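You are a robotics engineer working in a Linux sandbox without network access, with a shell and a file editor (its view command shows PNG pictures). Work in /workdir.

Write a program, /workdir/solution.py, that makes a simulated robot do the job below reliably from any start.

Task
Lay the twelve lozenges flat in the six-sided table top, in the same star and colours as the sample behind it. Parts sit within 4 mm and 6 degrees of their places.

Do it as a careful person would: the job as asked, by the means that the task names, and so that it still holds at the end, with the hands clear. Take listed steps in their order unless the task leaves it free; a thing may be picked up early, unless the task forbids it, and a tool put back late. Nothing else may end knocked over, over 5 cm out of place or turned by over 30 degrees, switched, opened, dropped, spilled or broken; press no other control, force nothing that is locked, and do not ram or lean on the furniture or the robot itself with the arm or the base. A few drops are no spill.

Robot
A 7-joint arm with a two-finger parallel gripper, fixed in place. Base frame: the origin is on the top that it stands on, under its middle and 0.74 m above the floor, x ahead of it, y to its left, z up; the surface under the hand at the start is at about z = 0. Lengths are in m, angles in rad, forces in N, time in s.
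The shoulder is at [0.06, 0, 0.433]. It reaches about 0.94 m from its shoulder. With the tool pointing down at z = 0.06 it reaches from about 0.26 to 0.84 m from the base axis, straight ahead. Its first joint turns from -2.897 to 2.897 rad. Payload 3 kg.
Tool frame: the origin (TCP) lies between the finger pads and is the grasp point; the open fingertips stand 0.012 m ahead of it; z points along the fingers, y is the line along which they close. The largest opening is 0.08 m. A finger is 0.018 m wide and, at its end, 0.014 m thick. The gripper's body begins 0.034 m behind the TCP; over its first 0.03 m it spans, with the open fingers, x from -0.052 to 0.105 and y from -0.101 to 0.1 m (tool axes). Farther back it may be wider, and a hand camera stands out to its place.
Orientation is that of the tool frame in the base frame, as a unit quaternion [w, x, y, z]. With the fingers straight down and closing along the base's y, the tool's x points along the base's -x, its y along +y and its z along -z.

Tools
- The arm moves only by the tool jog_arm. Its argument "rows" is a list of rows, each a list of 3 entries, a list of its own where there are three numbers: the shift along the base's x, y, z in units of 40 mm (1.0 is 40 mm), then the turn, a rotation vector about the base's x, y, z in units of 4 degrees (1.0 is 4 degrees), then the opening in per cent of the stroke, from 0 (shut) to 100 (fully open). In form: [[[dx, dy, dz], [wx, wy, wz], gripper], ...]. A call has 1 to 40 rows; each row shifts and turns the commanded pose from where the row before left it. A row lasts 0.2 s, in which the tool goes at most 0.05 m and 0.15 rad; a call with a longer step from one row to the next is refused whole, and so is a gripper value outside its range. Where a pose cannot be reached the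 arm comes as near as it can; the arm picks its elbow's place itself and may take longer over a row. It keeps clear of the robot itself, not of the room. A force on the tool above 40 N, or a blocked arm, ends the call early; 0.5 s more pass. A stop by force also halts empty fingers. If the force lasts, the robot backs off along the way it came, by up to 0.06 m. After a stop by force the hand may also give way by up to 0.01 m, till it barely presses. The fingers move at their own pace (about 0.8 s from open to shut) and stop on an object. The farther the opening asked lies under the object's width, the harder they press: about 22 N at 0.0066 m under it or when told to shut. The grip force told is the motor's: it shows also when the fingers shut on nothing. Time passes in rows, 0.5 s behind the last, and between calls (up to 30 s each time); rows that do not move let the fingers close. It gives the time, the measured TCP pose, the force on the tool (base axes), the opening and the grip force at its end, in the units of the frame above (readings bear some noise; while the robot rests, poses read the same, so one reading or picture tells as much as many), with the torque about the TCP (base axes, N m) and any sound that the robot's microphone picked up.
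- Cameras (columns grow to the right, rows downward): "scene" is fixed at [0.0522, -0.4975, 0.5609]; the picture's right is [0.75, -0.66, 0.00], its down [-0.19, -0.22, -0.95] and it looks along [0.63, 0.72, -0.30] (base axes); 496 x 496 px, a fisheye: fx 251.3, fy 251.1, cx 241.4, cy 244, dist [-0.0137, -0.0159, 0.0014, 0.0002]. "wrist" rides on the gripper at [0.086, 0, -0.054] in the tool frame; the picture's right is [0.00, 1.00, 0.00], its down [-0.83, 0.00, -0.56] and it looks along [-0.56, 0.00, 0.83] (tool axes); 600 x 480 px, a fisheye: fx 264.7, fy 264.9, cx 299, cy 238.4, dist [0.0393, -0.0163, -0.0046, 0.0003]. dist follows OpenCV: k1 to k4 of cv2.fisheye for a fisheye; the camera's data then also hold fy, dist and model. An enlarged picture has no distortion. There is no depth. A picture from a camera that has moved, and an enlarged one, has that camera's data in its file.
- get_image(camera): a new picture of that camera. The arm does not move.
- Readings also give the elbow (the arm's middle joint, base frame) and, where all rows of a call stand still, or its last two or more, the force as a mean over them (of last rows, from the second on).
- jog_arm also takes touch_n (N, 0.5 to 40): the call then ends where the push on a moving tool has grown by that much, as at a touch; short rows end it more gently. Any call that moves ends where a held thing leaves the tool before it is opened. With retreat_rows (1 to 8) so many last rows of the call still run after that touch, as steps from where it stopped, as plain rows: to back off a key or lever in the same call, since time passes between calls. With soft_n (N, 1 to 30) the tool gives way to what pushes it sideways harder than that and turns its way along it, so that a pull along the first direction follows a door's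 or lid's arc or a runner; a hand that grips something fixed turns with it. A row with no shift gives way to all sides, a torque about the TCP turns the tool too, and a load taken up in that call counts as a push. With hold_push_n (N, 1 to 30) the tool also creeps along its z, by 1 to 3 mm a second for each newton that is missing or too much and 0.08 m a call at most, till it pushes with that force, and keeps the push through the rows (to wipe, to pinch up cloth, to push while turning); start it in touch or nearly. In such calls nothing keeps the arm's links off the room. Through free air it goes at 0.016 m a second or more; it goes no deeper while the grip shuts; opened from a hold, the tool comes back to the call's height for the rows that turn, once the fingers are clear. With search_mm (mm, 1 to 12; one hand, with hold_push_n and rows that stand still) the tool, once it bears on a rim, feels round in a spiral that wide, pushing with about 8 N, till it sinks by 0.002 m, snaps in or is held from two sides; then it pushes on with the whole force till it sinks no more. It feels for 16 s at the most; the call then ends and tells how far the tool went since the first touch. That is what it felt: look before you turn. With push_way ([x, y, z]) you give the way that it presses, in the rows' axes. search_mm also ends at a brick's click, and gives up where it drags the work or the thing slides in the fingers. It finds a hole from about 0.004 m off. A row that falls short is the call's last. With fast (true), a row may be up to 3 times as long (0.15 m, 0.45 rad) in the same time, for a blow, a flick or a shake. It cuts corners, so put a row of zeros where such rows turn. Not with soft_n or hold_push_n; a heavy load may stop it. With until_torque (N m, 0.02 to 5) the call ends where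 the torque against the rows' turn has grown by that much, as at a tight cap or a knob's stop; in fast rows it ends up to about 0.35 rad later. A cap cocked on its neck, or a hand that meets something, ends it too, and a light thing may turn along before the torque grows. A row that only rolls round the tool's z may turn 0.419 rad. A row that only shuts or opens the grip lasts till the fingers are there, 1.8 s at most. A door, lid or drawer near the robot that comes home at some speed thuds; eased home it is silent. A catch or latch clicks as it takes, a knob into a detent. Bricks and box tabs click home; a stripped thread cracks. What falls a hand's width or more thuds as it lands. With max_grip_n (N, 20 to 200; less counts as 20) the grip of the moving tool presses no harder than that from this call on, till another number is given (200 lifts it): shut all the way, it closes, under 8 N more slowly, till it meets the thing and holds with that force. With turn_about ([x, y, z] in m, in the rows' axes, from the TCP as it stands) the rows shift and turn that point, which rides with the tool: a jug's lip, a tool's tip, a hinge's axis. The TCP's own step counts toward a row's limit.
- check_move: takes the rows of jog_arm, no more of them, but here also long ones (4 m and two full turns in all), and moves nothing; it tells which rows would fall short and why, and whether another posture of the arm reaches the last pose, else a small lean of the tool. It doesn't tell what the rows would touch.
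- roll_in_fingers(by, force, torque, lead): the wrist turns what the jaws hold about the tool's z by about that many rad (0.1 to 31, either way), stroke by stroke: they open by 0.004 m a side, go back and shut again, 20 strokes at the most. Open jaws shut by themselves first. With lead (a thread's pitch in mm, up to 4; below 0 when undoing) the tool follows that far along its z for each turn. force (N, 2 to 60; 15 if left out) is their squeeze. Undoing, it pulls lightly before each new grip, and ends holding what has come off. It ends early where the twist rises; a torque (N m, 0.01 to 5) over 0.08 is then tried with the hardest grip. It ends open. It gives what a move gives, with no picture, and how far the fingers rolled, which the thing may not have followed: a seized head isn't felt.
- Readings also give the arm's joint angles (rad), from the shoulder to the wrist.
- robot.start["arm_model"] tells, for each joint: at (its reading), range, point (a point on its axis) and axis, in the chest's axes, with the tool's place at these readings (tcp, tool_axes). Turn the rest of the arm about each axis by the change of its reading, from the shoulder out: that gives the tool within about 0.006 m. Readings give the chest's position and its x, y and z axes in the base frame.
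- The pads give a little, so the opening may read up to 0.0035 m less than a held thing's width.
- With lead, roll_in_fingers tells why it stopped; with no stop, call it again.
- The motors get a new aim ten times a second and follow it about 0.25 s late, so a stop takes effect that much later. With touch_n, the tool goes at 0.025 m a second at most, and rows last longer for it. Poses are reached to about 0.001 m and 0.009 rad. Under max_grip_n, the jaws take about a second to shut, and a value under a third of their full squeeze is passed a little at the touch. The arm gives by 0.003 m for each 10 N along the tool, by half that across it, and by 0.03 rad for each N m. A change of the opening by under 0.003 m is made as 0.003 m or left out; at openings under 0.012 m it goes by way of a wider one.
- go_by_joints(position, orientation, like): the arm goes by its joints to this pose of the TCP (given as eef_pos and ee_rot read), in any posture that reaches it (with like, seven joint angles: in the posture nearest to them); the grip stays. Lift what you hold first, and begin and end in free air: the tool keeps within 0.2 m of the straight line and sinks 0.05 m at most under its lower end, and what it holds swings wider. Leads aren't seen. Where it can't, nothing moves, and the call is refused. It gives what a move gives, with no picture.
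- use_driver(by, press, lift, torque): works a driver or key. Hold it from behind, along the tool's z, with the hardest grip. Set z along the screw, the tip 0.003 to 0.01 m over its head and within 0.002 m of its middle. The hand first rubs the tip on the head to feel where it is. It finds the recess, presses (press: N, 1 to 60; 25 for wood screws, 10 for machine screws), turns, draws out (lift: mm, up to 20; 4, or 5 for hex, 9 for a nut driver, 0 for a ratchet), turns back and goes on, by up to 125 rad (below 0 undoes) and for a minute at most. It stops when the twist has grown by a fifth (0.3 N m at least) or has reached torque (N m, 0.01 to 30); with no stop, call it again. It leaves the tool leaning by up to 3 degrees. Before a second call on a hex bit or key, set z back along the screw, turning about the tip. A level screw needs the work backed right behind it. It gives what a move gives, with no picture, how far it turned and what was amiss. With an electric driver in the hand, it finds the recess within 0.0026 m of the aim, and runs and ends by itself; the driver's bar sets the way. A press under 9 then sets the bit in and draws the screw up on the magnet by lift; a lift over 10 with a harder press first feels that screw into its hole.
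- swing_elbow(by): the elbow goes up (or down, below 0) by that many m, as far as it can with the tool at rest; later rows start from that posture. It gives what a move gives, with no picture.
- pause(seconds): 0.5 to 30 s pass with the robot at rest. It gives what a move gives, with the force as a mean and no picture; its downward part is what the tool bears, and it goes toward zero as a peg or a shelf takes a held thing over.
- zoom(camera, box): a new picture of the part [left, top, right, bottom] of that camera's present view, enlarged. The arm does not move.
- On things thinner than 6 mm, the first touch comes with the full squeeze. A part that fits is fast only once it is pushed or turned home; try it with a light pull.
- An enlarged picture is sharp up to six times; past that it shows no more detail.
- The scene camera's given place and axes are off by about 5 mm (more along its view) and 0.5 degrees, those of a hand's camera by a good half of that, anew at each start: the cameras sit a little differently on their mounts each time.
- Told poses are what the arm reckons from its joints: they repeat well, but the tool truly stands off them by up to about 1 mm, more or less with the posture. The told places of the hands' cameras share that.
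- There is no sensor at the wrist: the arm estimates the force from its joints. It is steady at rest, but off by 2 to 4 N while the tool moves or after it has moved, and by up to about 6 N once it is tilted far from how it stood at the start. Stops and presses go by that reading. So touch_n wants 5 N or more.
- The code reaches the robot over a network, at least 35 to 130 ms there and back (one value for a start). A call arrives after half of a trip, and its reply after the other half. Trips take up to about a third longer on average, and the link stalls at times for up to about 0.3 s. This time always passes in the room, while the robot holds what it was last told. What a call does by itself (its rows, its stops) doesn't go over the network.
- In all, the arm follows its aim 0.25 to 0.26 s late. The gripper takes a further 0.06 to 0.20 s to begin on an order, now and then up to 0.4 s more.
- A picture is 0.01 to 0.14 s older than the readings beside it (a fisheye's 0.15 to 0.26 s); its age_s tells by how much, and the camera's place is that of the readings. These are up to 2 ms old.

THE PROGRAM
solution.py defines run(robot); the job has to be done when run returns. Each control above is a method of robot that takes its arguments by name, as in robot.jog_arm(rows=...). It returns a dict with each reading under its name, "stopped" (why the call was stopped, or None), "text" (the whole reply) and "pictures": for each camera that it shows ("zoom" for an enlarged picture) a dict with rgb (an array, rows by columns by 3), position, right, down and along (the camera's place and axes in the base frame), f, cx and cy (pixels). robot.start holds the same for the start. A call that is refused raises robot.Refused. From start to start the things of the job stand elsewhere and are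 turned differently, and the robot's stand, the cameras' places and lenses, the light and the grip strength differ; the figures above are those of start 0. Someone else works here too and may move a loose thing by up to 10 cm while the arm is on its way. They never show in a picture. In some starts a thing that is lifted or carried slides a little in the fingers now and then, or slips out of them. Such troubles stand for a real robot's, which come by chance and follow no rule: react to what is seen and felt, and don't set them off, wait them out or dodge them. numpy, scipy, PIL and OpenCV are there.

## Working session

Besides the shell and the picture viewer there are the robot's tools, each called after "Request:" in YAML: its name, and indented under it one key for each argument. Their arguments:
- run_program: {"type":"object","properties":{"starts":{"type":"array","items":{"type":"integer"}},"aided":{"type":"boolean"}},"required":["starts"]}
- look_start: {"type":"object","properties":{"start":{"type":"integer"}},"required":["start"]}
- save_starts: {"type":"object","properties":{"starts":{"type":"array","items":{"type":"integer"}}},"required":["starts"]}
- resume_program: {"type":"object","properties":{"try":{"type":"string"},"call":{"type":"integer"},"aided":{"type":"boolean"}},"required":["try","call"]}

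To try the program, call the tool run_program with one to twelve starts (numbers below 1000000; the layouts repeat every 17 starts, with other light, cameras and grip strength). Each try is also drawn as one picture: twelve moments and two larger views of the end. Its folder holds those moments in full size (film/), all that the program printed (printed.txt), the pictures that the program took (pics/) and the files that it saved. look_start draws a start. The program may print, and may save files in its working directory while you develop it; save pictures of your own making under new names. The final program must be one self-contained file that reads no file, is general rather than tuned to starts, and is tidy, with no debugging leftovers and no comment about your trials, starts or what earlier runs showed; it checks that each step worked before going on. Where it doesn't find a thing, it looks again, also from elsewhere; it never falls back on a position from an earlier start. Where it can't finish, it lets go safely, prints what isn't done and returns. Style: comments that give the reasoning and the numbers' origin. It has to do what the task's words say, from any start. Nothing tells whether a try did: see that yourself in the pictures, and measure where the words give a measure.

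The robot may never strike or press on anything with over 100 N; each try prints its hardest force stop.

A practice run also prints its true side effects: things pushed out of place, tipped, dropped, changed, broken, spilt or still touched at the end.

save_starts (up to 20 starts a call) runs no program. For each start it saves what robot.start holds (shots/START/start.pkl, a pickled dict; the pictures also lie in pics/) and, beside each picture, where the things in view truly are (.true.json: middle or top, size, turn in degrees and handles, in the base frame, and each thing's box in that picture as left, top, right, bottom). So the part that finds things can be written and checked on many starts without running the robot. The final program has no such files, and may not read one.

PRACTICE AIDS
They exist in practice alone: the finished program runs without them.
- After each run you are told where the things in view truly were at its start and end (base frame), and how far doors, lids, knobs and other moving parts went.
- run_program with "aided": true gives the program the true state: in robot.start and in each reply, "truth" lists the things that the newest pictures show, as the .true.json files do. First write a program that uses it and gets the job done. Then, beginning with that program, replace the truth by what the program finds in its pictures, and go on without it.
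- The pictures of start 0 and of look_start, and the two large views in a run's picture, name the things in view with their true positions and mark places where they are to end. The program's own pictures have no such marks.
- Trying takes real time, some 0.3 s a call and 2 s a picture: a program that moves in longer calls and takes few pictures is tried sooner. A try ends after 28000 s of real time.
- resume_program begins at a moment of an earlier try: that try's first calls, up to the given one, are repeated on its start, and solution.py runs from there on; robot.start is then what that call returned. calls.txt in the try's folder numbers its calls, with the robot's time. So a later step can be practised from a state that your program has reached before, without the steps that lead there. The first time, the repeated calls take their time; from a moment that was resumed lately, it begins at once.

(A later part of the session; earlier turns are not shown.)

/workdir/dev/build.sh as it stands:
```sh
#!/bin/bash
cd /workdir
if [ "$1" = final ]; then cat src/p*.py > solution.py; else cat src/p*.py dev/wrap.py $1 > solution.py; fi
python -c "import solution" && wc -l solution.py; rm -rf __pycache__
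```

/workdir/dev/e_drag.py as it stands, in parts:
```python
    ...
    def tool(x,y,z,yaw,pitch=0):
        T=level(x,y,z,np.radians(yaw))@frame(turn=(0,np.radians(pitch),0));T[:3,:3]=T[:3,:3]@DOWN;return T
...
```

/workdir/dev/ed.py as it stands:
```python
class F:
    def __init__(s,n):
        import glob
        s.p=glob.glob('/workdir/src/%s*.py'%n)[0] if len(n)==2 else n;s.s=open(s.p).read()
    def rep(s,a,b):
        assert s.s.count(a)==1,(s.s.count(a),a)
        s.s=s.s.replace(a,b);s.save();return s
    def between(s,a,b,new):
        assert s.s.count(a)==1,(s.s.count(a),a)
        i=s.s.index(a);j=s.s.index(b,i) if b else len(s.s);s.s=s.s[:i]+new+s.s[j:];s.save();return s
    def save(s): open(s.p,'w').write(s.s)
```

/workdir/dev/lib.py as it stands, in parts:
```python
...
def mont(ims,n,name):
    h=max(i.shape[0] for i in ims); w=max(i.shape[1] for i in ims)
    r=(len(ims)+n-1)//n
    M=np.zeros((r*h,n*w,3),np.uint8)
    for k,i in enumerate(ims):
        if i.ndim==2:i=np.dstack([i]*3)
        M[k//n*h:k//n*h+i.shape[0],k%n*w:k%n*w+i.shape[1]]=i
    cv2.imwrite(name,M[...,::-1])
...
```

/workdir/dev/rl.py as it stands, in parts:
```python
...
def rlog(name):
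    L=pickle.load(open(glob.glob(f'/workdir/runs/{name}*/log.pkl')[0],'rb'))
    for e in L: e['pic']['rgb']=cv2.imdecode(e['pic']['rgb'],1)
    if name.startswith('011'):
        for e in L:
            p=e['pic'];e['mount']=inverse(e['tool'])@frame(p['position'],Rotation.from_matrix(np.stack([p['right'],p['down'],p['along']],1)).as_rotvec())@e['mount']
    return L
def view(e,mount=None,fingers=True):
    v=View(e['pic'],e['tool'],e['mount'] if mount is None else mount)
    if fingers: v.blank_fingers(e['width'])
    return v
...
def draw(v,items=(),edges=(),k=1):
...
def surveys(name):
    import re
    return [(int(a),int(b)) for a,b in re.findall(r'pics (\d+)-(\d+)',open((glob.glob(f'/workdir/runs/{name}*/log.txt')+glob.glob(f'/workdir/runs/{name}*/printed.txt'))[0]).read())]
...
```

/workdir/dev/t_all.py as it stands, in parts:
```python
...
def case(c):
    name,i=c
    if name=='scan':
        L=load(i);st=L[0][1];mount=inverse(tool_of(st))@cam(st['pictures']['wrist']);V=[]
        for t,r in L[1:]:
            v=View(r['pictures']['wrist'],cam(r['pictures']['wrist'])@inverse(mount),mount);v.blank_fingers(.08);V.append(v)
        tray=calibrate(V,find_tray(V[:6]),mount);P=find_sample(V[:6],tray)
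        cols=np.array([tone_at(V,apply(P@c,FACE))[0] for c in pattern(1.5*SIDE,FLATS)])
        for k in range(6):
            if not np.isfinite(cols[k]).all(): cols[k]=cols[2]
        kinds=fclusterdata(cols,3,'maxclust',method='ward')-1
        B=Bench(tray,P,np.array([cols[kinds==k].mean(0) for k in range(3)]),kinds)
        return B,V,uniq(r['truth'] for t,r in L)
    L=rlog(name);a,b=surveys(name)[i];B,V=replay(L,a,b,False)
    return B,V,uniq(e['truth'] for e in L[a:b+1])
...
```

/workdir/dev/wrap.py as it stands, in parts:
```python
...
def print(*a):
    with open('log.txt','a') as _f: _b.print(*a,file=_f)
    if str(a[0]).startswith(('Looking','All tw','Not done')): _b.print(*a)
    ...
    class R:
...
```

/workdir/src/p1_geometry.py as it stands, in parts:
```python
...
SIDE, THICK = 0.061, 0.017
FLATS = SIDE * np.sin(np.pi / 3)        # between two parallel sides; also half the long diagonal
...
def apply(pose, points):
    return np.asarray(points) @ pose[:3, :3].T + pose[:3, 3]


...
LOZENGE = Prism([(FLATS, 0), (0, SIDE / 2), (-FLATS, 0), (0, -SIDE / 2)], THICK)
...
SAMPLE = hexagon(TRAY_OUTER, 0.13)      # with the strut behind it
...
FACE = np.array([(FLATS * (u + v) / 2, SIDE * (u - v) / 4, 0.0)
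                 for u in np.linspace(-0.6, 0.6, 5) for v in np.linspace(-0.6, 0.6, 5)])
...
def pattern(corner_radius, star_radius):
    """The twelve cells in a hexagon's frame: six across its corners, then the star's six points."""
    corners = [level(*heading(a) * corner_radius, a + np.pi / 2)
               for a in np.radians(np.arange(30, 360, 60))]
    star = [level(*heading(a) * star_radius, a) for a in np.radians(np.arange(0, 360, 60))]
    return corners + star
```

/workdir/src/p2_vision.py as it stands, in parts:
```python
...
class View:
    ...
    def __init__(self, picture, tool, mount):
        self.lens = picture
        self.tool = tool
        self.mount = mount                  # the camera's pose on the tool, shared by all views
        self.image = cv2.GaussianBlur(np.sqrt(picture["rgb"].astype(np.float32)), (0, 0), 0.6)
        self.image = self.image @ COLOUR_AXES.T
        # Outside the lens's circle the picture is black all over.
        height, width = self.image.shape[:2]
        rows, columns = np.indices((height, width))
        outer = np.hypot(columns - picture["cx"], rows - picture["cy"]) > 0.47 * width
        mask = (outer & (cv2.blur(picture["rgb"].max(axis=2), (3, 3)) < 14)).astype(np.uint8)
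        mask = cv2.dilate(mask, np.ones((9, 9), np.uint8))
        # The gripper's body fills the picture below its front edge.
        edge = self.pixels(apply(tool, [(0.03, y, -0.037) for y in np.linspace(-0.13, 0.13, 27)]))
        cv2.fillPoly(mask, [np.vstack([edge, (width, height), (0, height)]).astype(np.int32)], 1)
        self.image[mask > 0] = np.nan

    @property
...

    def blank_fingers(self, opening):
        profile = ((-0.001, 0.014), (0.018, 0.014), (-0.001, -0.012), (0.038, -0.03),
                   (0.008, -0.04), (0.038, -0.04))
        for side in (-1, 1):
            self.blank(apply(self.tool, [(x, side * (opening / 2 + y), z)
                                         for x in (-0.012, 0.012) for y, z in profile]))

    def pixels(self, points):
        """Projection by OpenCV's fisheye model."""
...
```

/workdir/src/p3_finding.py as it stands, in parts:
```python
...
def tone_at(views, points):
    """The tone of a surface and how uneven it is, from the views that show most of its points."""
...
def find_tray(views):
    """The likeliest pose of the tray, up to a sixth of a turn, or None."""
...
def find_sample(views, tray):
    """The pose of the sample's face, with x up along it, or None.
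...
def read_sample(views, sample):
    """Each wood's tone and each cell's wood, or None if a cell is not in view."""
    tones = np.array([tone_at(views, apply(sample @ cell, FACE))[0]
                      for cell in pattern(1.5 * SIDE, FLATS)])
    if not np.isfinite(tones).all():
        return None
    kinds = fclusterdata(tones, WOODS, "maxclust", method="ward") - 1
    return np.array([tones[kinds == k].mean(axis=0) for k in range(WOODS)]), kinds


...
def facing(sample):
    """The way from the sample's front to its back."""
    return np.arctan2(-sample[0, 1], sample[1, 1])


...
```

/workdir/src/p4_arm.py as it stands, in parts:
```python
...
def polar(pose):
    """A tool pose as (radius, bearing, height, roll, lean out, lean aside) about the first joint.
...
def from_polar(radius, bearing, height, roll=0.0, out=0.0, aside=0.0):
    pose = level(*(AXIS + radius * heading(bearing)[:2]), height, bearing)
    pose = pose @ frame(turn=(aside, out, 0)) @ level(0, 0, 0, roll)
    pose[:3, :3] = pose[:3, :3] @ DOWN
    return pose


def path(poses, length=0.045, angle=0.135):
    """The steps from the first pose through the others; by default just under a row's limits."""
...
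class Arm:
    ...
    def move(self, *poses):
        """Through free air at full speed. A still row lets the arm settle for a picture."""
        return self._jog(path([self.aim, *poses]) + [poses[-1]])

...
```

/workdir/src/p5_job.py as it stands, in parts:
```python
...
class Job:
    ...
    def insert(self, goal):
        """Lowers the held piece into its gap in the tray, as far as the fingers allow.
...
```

```bash
cd /workdir/dev; export OMP_NUM_THREADS=1; grep -h -o "kinds [0-9]*" ../runs/019*/printed.txt ../runs/02*/log.txt | sort | uniq -c; cat > /tmp/v/d9.py <<'EOF'
import sys; sys.path.insert(0,'/workdir/dev')
from rl import *
np.set_printoptions(precision=2,suppress=True,linewidth=200)
name='028_start62';L=rlog(name);ims=[]
for a,b in surveys(name)[:2]:
    mount=L[a]['mount'].copy();V=[view(e,mount) for e in L[a:b+1]]
    views=[v for v in V if v.tool[2,3]>=.2]
    tray=find_tray(views[:-1]);sample=find_sample(views[:-1],tray)
    cells=pattern(1.5*SIDE,FLATS)
    print(sample[:3,3],np.degrees(facing(sample)))
    T=np.array([tone_at(views,apply(sample@c,FACE))[0] for c in cells]);print(T.T)
    for v in views:
        t=np.array([tone_at([v],apply(sample@c,FACE))[0] for c in cells])
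        if np.isfinite(t[6:]).any():
            print('  view',t[6:].T.ravel())
            if a==0: ims.append(draw(v,[(LOZENGE,sample@c) for c in cells[6:]]))
mont(ims,3,'/tmp/v/a.png')
EOF
python /tmp/v/d9.py
```

```text
     98 kinds 000000212121
      1 kinds 000000221212
     11 kinds 222222010101
[0.61 0.2  0.15] -1.6733894668742082
[[ 2.63  2.65  2.51  2.32  2.35  2.56  4.42  3.91  4.89  3.94  4.94  3.93]
 [ 0.92  0.86  0.99  1.18  1.15  0.97  2.09  1.86  2.78  1.92  2.86  1.96]
 [-2.36 -2.38 -2.35 -2.29 -2.31 -2.35 -1.96 -1.55 -1.78 -1.57 -1.78 -1.57]]
  view [  nan   nan  4.68  4.05   nan   nan   nan   nan  2.75  1.94   nan   nan   nan   nan -1.89 -1.67   nan   nan]
  view [ 4.95   nan   nan  3.94  4.89  3.94  2.74   nan   nan  1.92  2.84  1.94 -1.8    nan   nan -1.57 -1.8  -1.58]
  view [ 2.96  3.88  5.08  3.88  5.11  3.87  0.39  1.83  2.81  1.92  2.91  1.97 -2.36 -1.53 -1.72 -1.52 -1.73 -1.54]
  view [ 5.07  4.03  4.88  4.05  4.87  4.06  2.84  1.91  2.8   1.94  2.88  1.98 -1.84 -1.61 -1.83 -1.61 -1.85 -1.65]
  view [ 5.    3.86  4.82  3.87  4.86  3.88  2.76  1.85  2.75  1.9   2.83  1.94 -1.75 -1.52 -1.74 -1.53 -1.75 -1.55]
[0.62 0.21 0.15] 1.6494338364712788
[[ 2.64  2.67  2.53  2.35  2.4   2.58  5.09  3.96  4.95  3.93  4.92  3.95]
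 [ 0.91  0.84  0.99  1.18  1.13  0.95  2.8   1.89  2.79  1.91  2.88  1.95]
 [-2.38 -2.37 -2.36 -2.31 -2.33 -2.37 -1.8  -1.56 -1.78 -1.56 -1.8  -1.6 ]]
  view [  nan   nan  4.74  3.88   nan   nan   nan   nan  2.72  1.88   nan   nan   nan   nan -1.77 -1.55   nan   nan]
  view [  nan   nan   nan  3.92  4.76  3.9    nan   nan   nan  1.9   2.82  1.93   nan   nan   nan -1.57 -1.8  -1.59]
  view [  nan   nan  5.22  3.96  5.17   nan   nan   nan  2.87  1.94  2.95   nan   nan   nan -1.77 -1.55 -1.79   nan]
  view [ 5.04  3.96  4.82  3.96  4.82  3.99  2.8   1.88  2.76  1.91  2.85  1.96 -1.8  -1.58 -1.8  -1.58 -1.82 -1.62]
  view [ 5.13  3.96  4.89  3.93  4.85  3.97  2.81  1.89  2.78  1.91  2.87  1.96 -1.79 -1.56 -1.78 -1.56 -1.8  -1.6 ]
```

View /tmp/v/a.png

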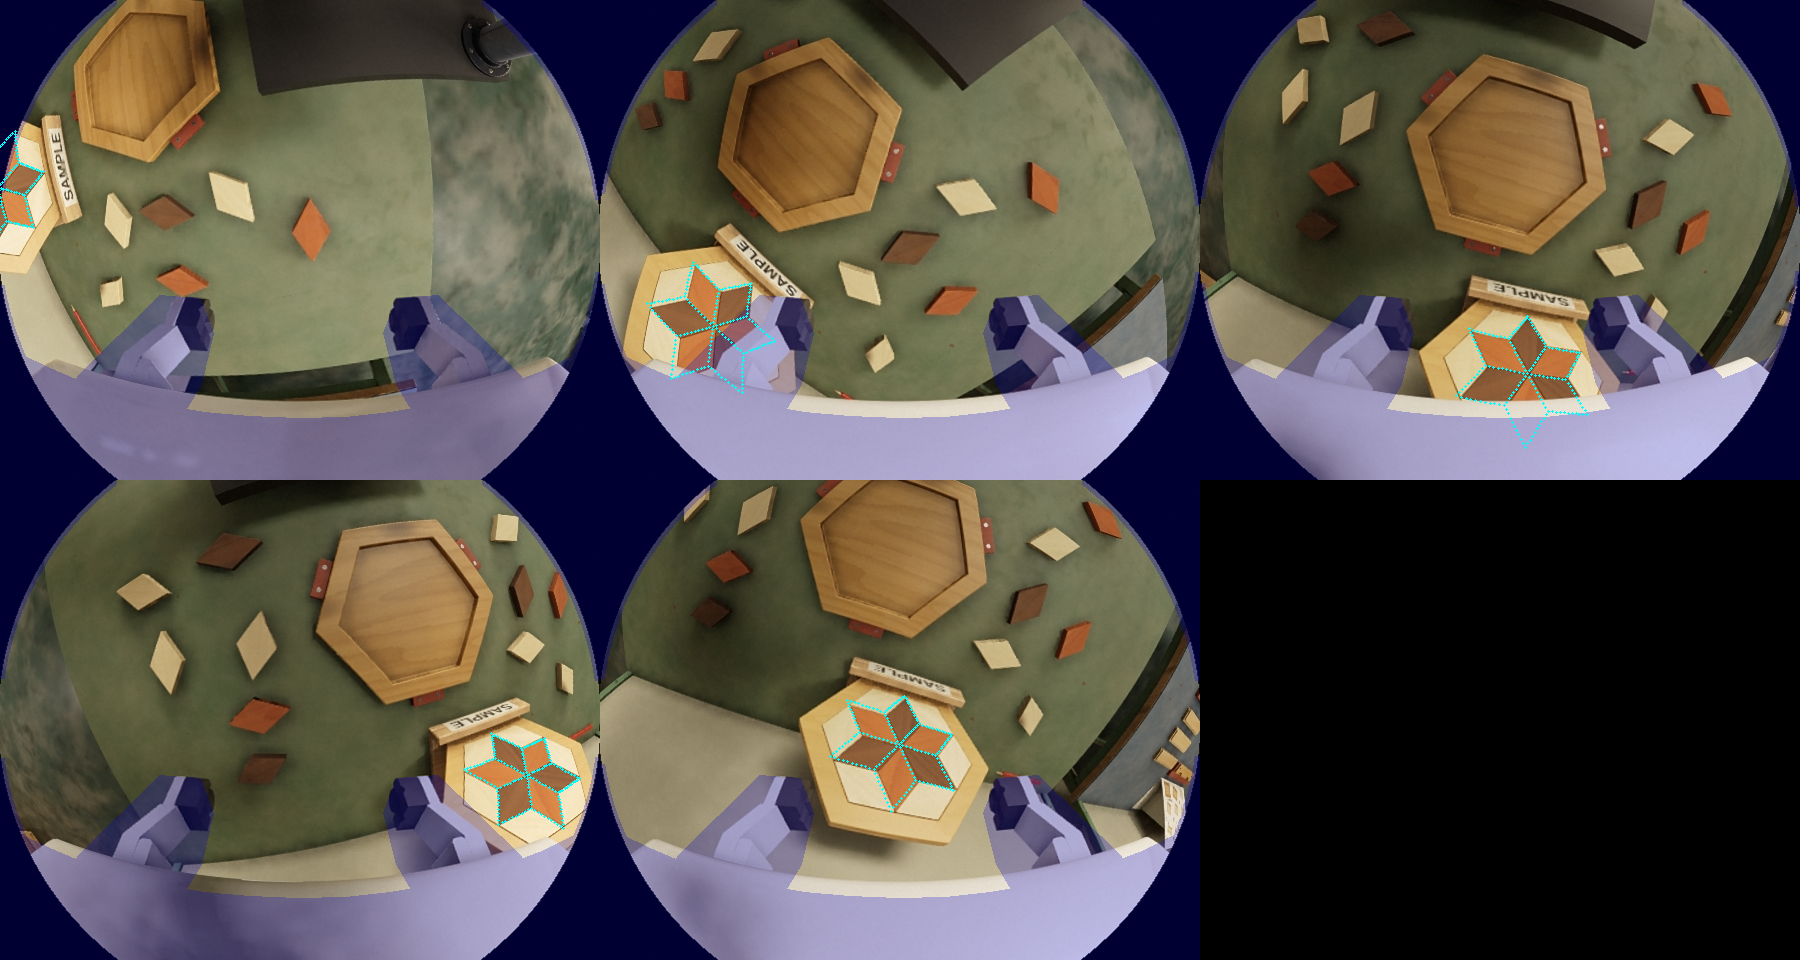

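```bash
cd /workdir/dev; export OMP_NUM_THREADS=1; cat > /tmp/v/d10.py <<'EOF'
import sys; sys.path.insert(0,'/workdir/dev')
from rl import *
ims=[]
for name in ('028_start62','028_start54','028_start56','028_start60','028_start63','027_start65'):
    L=rlog(name)
    for i in (2,13):
        e=L[i];v=view(e,fingers=not e['held']);im=v.lens['rgb'].copy()
        for xz,c in (((0.03,-0.037),(255,0,0)),((0.034,-0.034),(0,255,0)),((0.04,-0.034),(0,0,255))):
            for p in v.pixels(apply(v.tool,[(xz[0],y,xz[1]) for y in np.linspace(-.13,.13,80)])): cv2.circle(im,tuple(p.round().astype(int).tolist()),1,c,-1)
        ims.append(im[280:])
mont(ims,2,'/tmp/v/a.png')
EOF
python /tmp/v/d10.py
```

```text
(no output)
```

View /tmp/v/a.png

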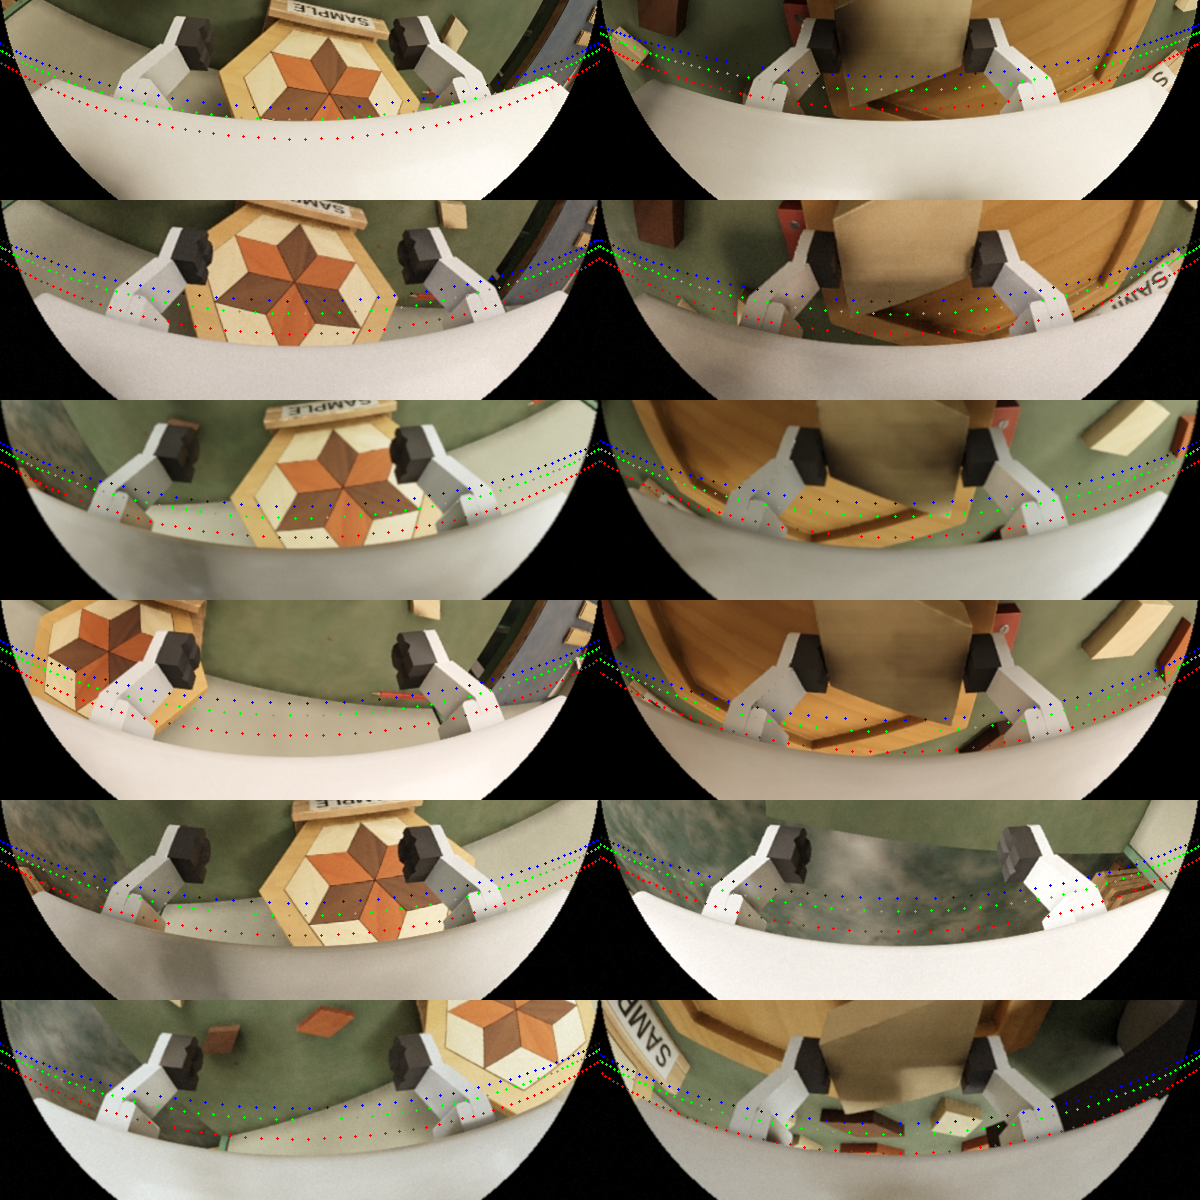

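```bash
cd /workdir/dev; cat > /tmp/v/e3.py <<'EOF'
import sys; sys.path.insert(0,'/workdir/dev')
from ed import F
F('p2').rep('''        mask = cv2.dilate(mask, np.ones((9, 9), np.uint8))
        # The gripper's body fills the picture below its front edge.
        edge = self.pixels(apply(tool, [(0.03, y, -0.037) for y in np.linspace(-0.13, 0.13, 27)]))
        cv2.fillPoly(mask, [np.vstack([edge, (width, height), (0, height)]).astype(np.int32)], 1)
        self.image[mask > 0] = np.nan
''','''        self.image[cv2.dilate(mask, np.ones((9, 9), np.uint8)) > 0] = np.nan
        self.blank_body(0)
''').rep('''    def blank_fingers(self, opening):
''','''    def blank_body(self, margin):
        """The gripper's body fills the picture below its front edge."""
        edge = [(0.03 + margin, y, margin - 0.037) for y in np.linspace(-0.13, 0.13, 27)]
        height, width = self.image.shape[:2]
        outline = np.vstack([self.pixels(apply(self.tool, edge)), (width, height), (0, height)])
        mask = cv2.fillPoly(np.zeros((height, width), np.uint8), [outline.astype(np.int32)], 1)
        self.image[mask > 0] = np.nan

    def blank_hand(self, opening):
        """Takes the fingers out, and the body with a margin for the error of the mount."""
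        self.blank_body(0.004)
''')
for n in ('p4','p5'):
    f=F(n);f.s=f.s.replace('blank_fingers','blank_hand');f.save()
F('p3').rep('''    tones = np.array([tone_at(views, apply(sample @ cell, FACE))[0]
                      for cell in pattern(1.5 * SIDE, FLATS)])
    if not np.isfinite(tones).all():
        return None
''','''    tones = np.array([[tone_at([view], apply(sample @ cell, FACE))[0] for view in views]
                      for cell in pattern(1.5 * SIDE, FLATS)])
    if np.isnan(tones).all(axis=1).any():
        return None
    tones = np.nanmedian(tones, axis=1)         # glare or a shadow may spoil one view
''')
EOF
python /tmp/v/e3.py; sed -i 's/blank_fingers/blank_hand/g' *.py; ./build.sh; export OMP_NUM_THREADS=1 OPENBLAS_NUM_THREADS=1; cat > t_sample.py <<'EOF'
from t_all import *
import os
def one(c):
    name,i=c;L=rlog(name);a,b=surveys(name)[i]
    mount=L[a]['mount'].copy();V=[view(e,mount) for e in L[a:b+1]]
    views=[v for v in V if v.tool[2,3]>=.2]
    tray=find_tray(views[:-1]);sample=find_sample(views[:-1],tray)
    if sample is None: return '%s NO SAMPLE'%name
    woods,kinds=read_sample(views,sample)
    T=np.array([[tone_at([v],apply(sample@c,FACE))[0] for v in views] for c in pattern(1.5*SIDE,FLATS)])
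    d=np.linalg.norm(T-woods[kinds][:,None],axis=2);m=np.linalg.norm(np.nanmedian(T,axis=1)-woods[kinds],axis=1).max()
    sep=min(np.linalg.norm(woods[i]-woods[j]) for i in range(3) for j in range(i))
    return '%s %s views %d worst single %.2f worst median %.2f sep %.2f'%(name[4:],''.join(map(str,kinds)),np.isfinite(d).sum(1).min(),np.nanmax(d),m,sep)
if __name__=='__main__':
    C=[(os.path.basename(p),0) for a in sys.argv[1:] for p in sorted(glob.glob(f'/workdir/runs/{a}*'))]
    with Pool(2) as P:
        for r in P.imap(one,C): print(r,flush=True)
EOF
time python t_sample.py 019 022 027 028
```

```text
1633 solution.py
start35 000000212121 views 1 worst single 0.43 worst median 0.28 sep 1.75
start37 000000212121 views 2 worst single 0.61 worst median 0.26 sep 1.61
start38 000000212121 views 2 worst single 0.46 worst median 0.43 sep 1.80
start39 000000212121 views 2 worst single 1.29 worst median 0.59 sep 2.55
start41 000000212121 views 1 worst single 0.80 worst median 0.42 sep 1.33
start43 000000212121 views 1 worst single 0.63 worst median 0.42 sep 2.06
start34 000000212121 views 1 worst single 0.93 worst median 0.42 sep 1.36
start36 000000212121 views 1 worst single 0.43 worst median 0.12 sep 1.26
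start40 000000212121 views 1 worst single 0.87 worst median 0.43 sep 1.55
start42 000000212121 views 1 worst single 0.63 worst median 0.32 sep 1.43
start44 000000212121 views 1 worst single 0.69 worst median 0.39 sep 1.74
start45 000000212121 views 1 worst single 0.54 worst median 0.23 sep 1.37
start46 000000212121 views 1 worst single 0.82 worst median 0.60 sep 2.19
start47 000000212121 views 1 worst single 0.47 worst median 0.38 sep 1.98
start48 222222010101 views 2 worst single 0.38 worst median 0.27 sep 1.78
start49 222222010101 views 1 worst single 0.48 worst median 0.32 sep 1.62
start50 000000121212 views 1 worst single 0.86 worst median 0.57 sep 1.96
start31 000000212121 views 2 worst single 0.61 worst median 0.36 sep 1.58
start51 000000212121 views 1 worst single 0.44 worst median 0.27 sep 1.80
start65 000000212121 views 2 worst single 0.81 worst median 0.32 sep 1.08
start52 000000212121 views 1 worst single 0.86 worst median 0.41 sep 1.76
start53 000000121212 views 1 worst single 0.63 worst median 0.18 sep 1.08
start54 000000212121 views 2 worst single 0.82 worst median 0.29 sep 1.67
start55 000000212121 views 1 worst single 0.94 worst median 0.41 sep 1.74
start56 000000212121 views 2 worst single 0.69 worst median 0.63 sep 1.81
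start57 000000212121 views 1 worst single 0.45 worst median 0.27 sep 1.94
start58 000000121212 views 1 worst single 0.43 worst median 0.25 sep 1.66
start59 000000212121 views 1 worst single 0.66 worst median 0.27 sep 1.69
start60 222222010101 views 1 worst single 0.37 worst median 0.30 sep 1.77
start61 000000212121 views 1 worst single 0.28 worst median 0.22 sep 1.97
start62 000000212121 views 2 worst single 0.63 worst median 0.27 sep 1.34
start63 000000212121 views 1 worst single 0.92 worst median 0.57 sep 2.06
real	1m52.309s
user	2m45.475s
sys	0m1.860s
```

```bash
cd /workdir/dev; export OMP_NUM_THREADS=1 OPENBLAS_NUM_THREADS=1; cat > t_ward.py <<'EOF'
from t_all import *
import os,warnings
from scipy.cluster.hierarchy import linkage
def one(c):
    name,i=c;L=rlog(name);a,b=surveys(name)[i]
    sample=L[b]['bench']['sample'];mount=L[a]['mount'].copy()
    views=[view(e,mount) for e in L[a:b+1] if e['tool'][2,3]>.2]
    T=np.nanmedian([[tone_at([v],apply(sample@c,FACE))[0] for v in views] for c in pattern(1.5*SIDE,FLATS)],axis=1)
    px=views[-1].pixels(apply(sample@pattern(1.5*SIDE,FLATS)[6],FACE))[:,1].max()
    return name,T,px,polar(sample)[0]
if __name__=='__main__':
    C=[(os.path.basename(p),0) for a in sys.argv[1:] for p in sorted(glob.glob(f'/workdir/runs/{a}*'))]
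    with Pool(2) as P: R=P.map(one,C)
    pickle.dump(R,open('/tmp/v/ward.pkl','wb'))
    for w in ((1,1,1),(1,1,2),(1,1,3),(.5,1,2)):
        r=[(lambda h:h[-2]/h[-3])(linkage(T*w,'ward')[:,2]) for n,T,*_ in R];print(w,np.round(sorted(r)[:6],2),R[np.argmin(r)][0])
    print([(round(float(r),2),int(px)) for n,T,px,r in sorted(R,key=lambda x:-x[2])[:8]])
EOF
time python t_ward.py 019 022 027 028
```

```text
(1, 1, 1) [2.26 2.35 2.5  2.73 3.09 3.32] 022_start34
(1, 1, 2) [2.3  2.34 2.45 2.73 3.03 3.11] 022_start34
(1, 1, 3) [2.32 2.37 2.38 2.73 2.82 2.95] 027_start65
(0.5, 1, 2) [2.01 2.1  2.13 2.38 2.48 2.61] 022_start34
[(0.65, 343), (0.64, 341), (0.64, 336), (0.64, 335), (0.59, 321), (0.6, 320), (0.59, 318), (0.58, 315)]
real	0m14.365s
user	0m21.271s
sys	0m1.829s
```

```bash
cd /workdir/dev; cat > /tmp/v/e4.py <<'EOF'
import sys; sys.path.insert(0,'/workdir/dev')
from ed import F
F('p5').rep('''        self.arm.move(from_polar(0.42, polar(sample)[1], 0.40))
''','''        distance, bearing, *_ = polar(sample)
        self.arm.move(from_polar(max(distance - 0.2, 0.42), bearing, 0.40))
''')
EOF
python /tmp/v/e4.py; ./build.sh; awk 'length>100{print FILENAME": "FNR}' ../src/*.py
```

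```text
1634 solution.py
```

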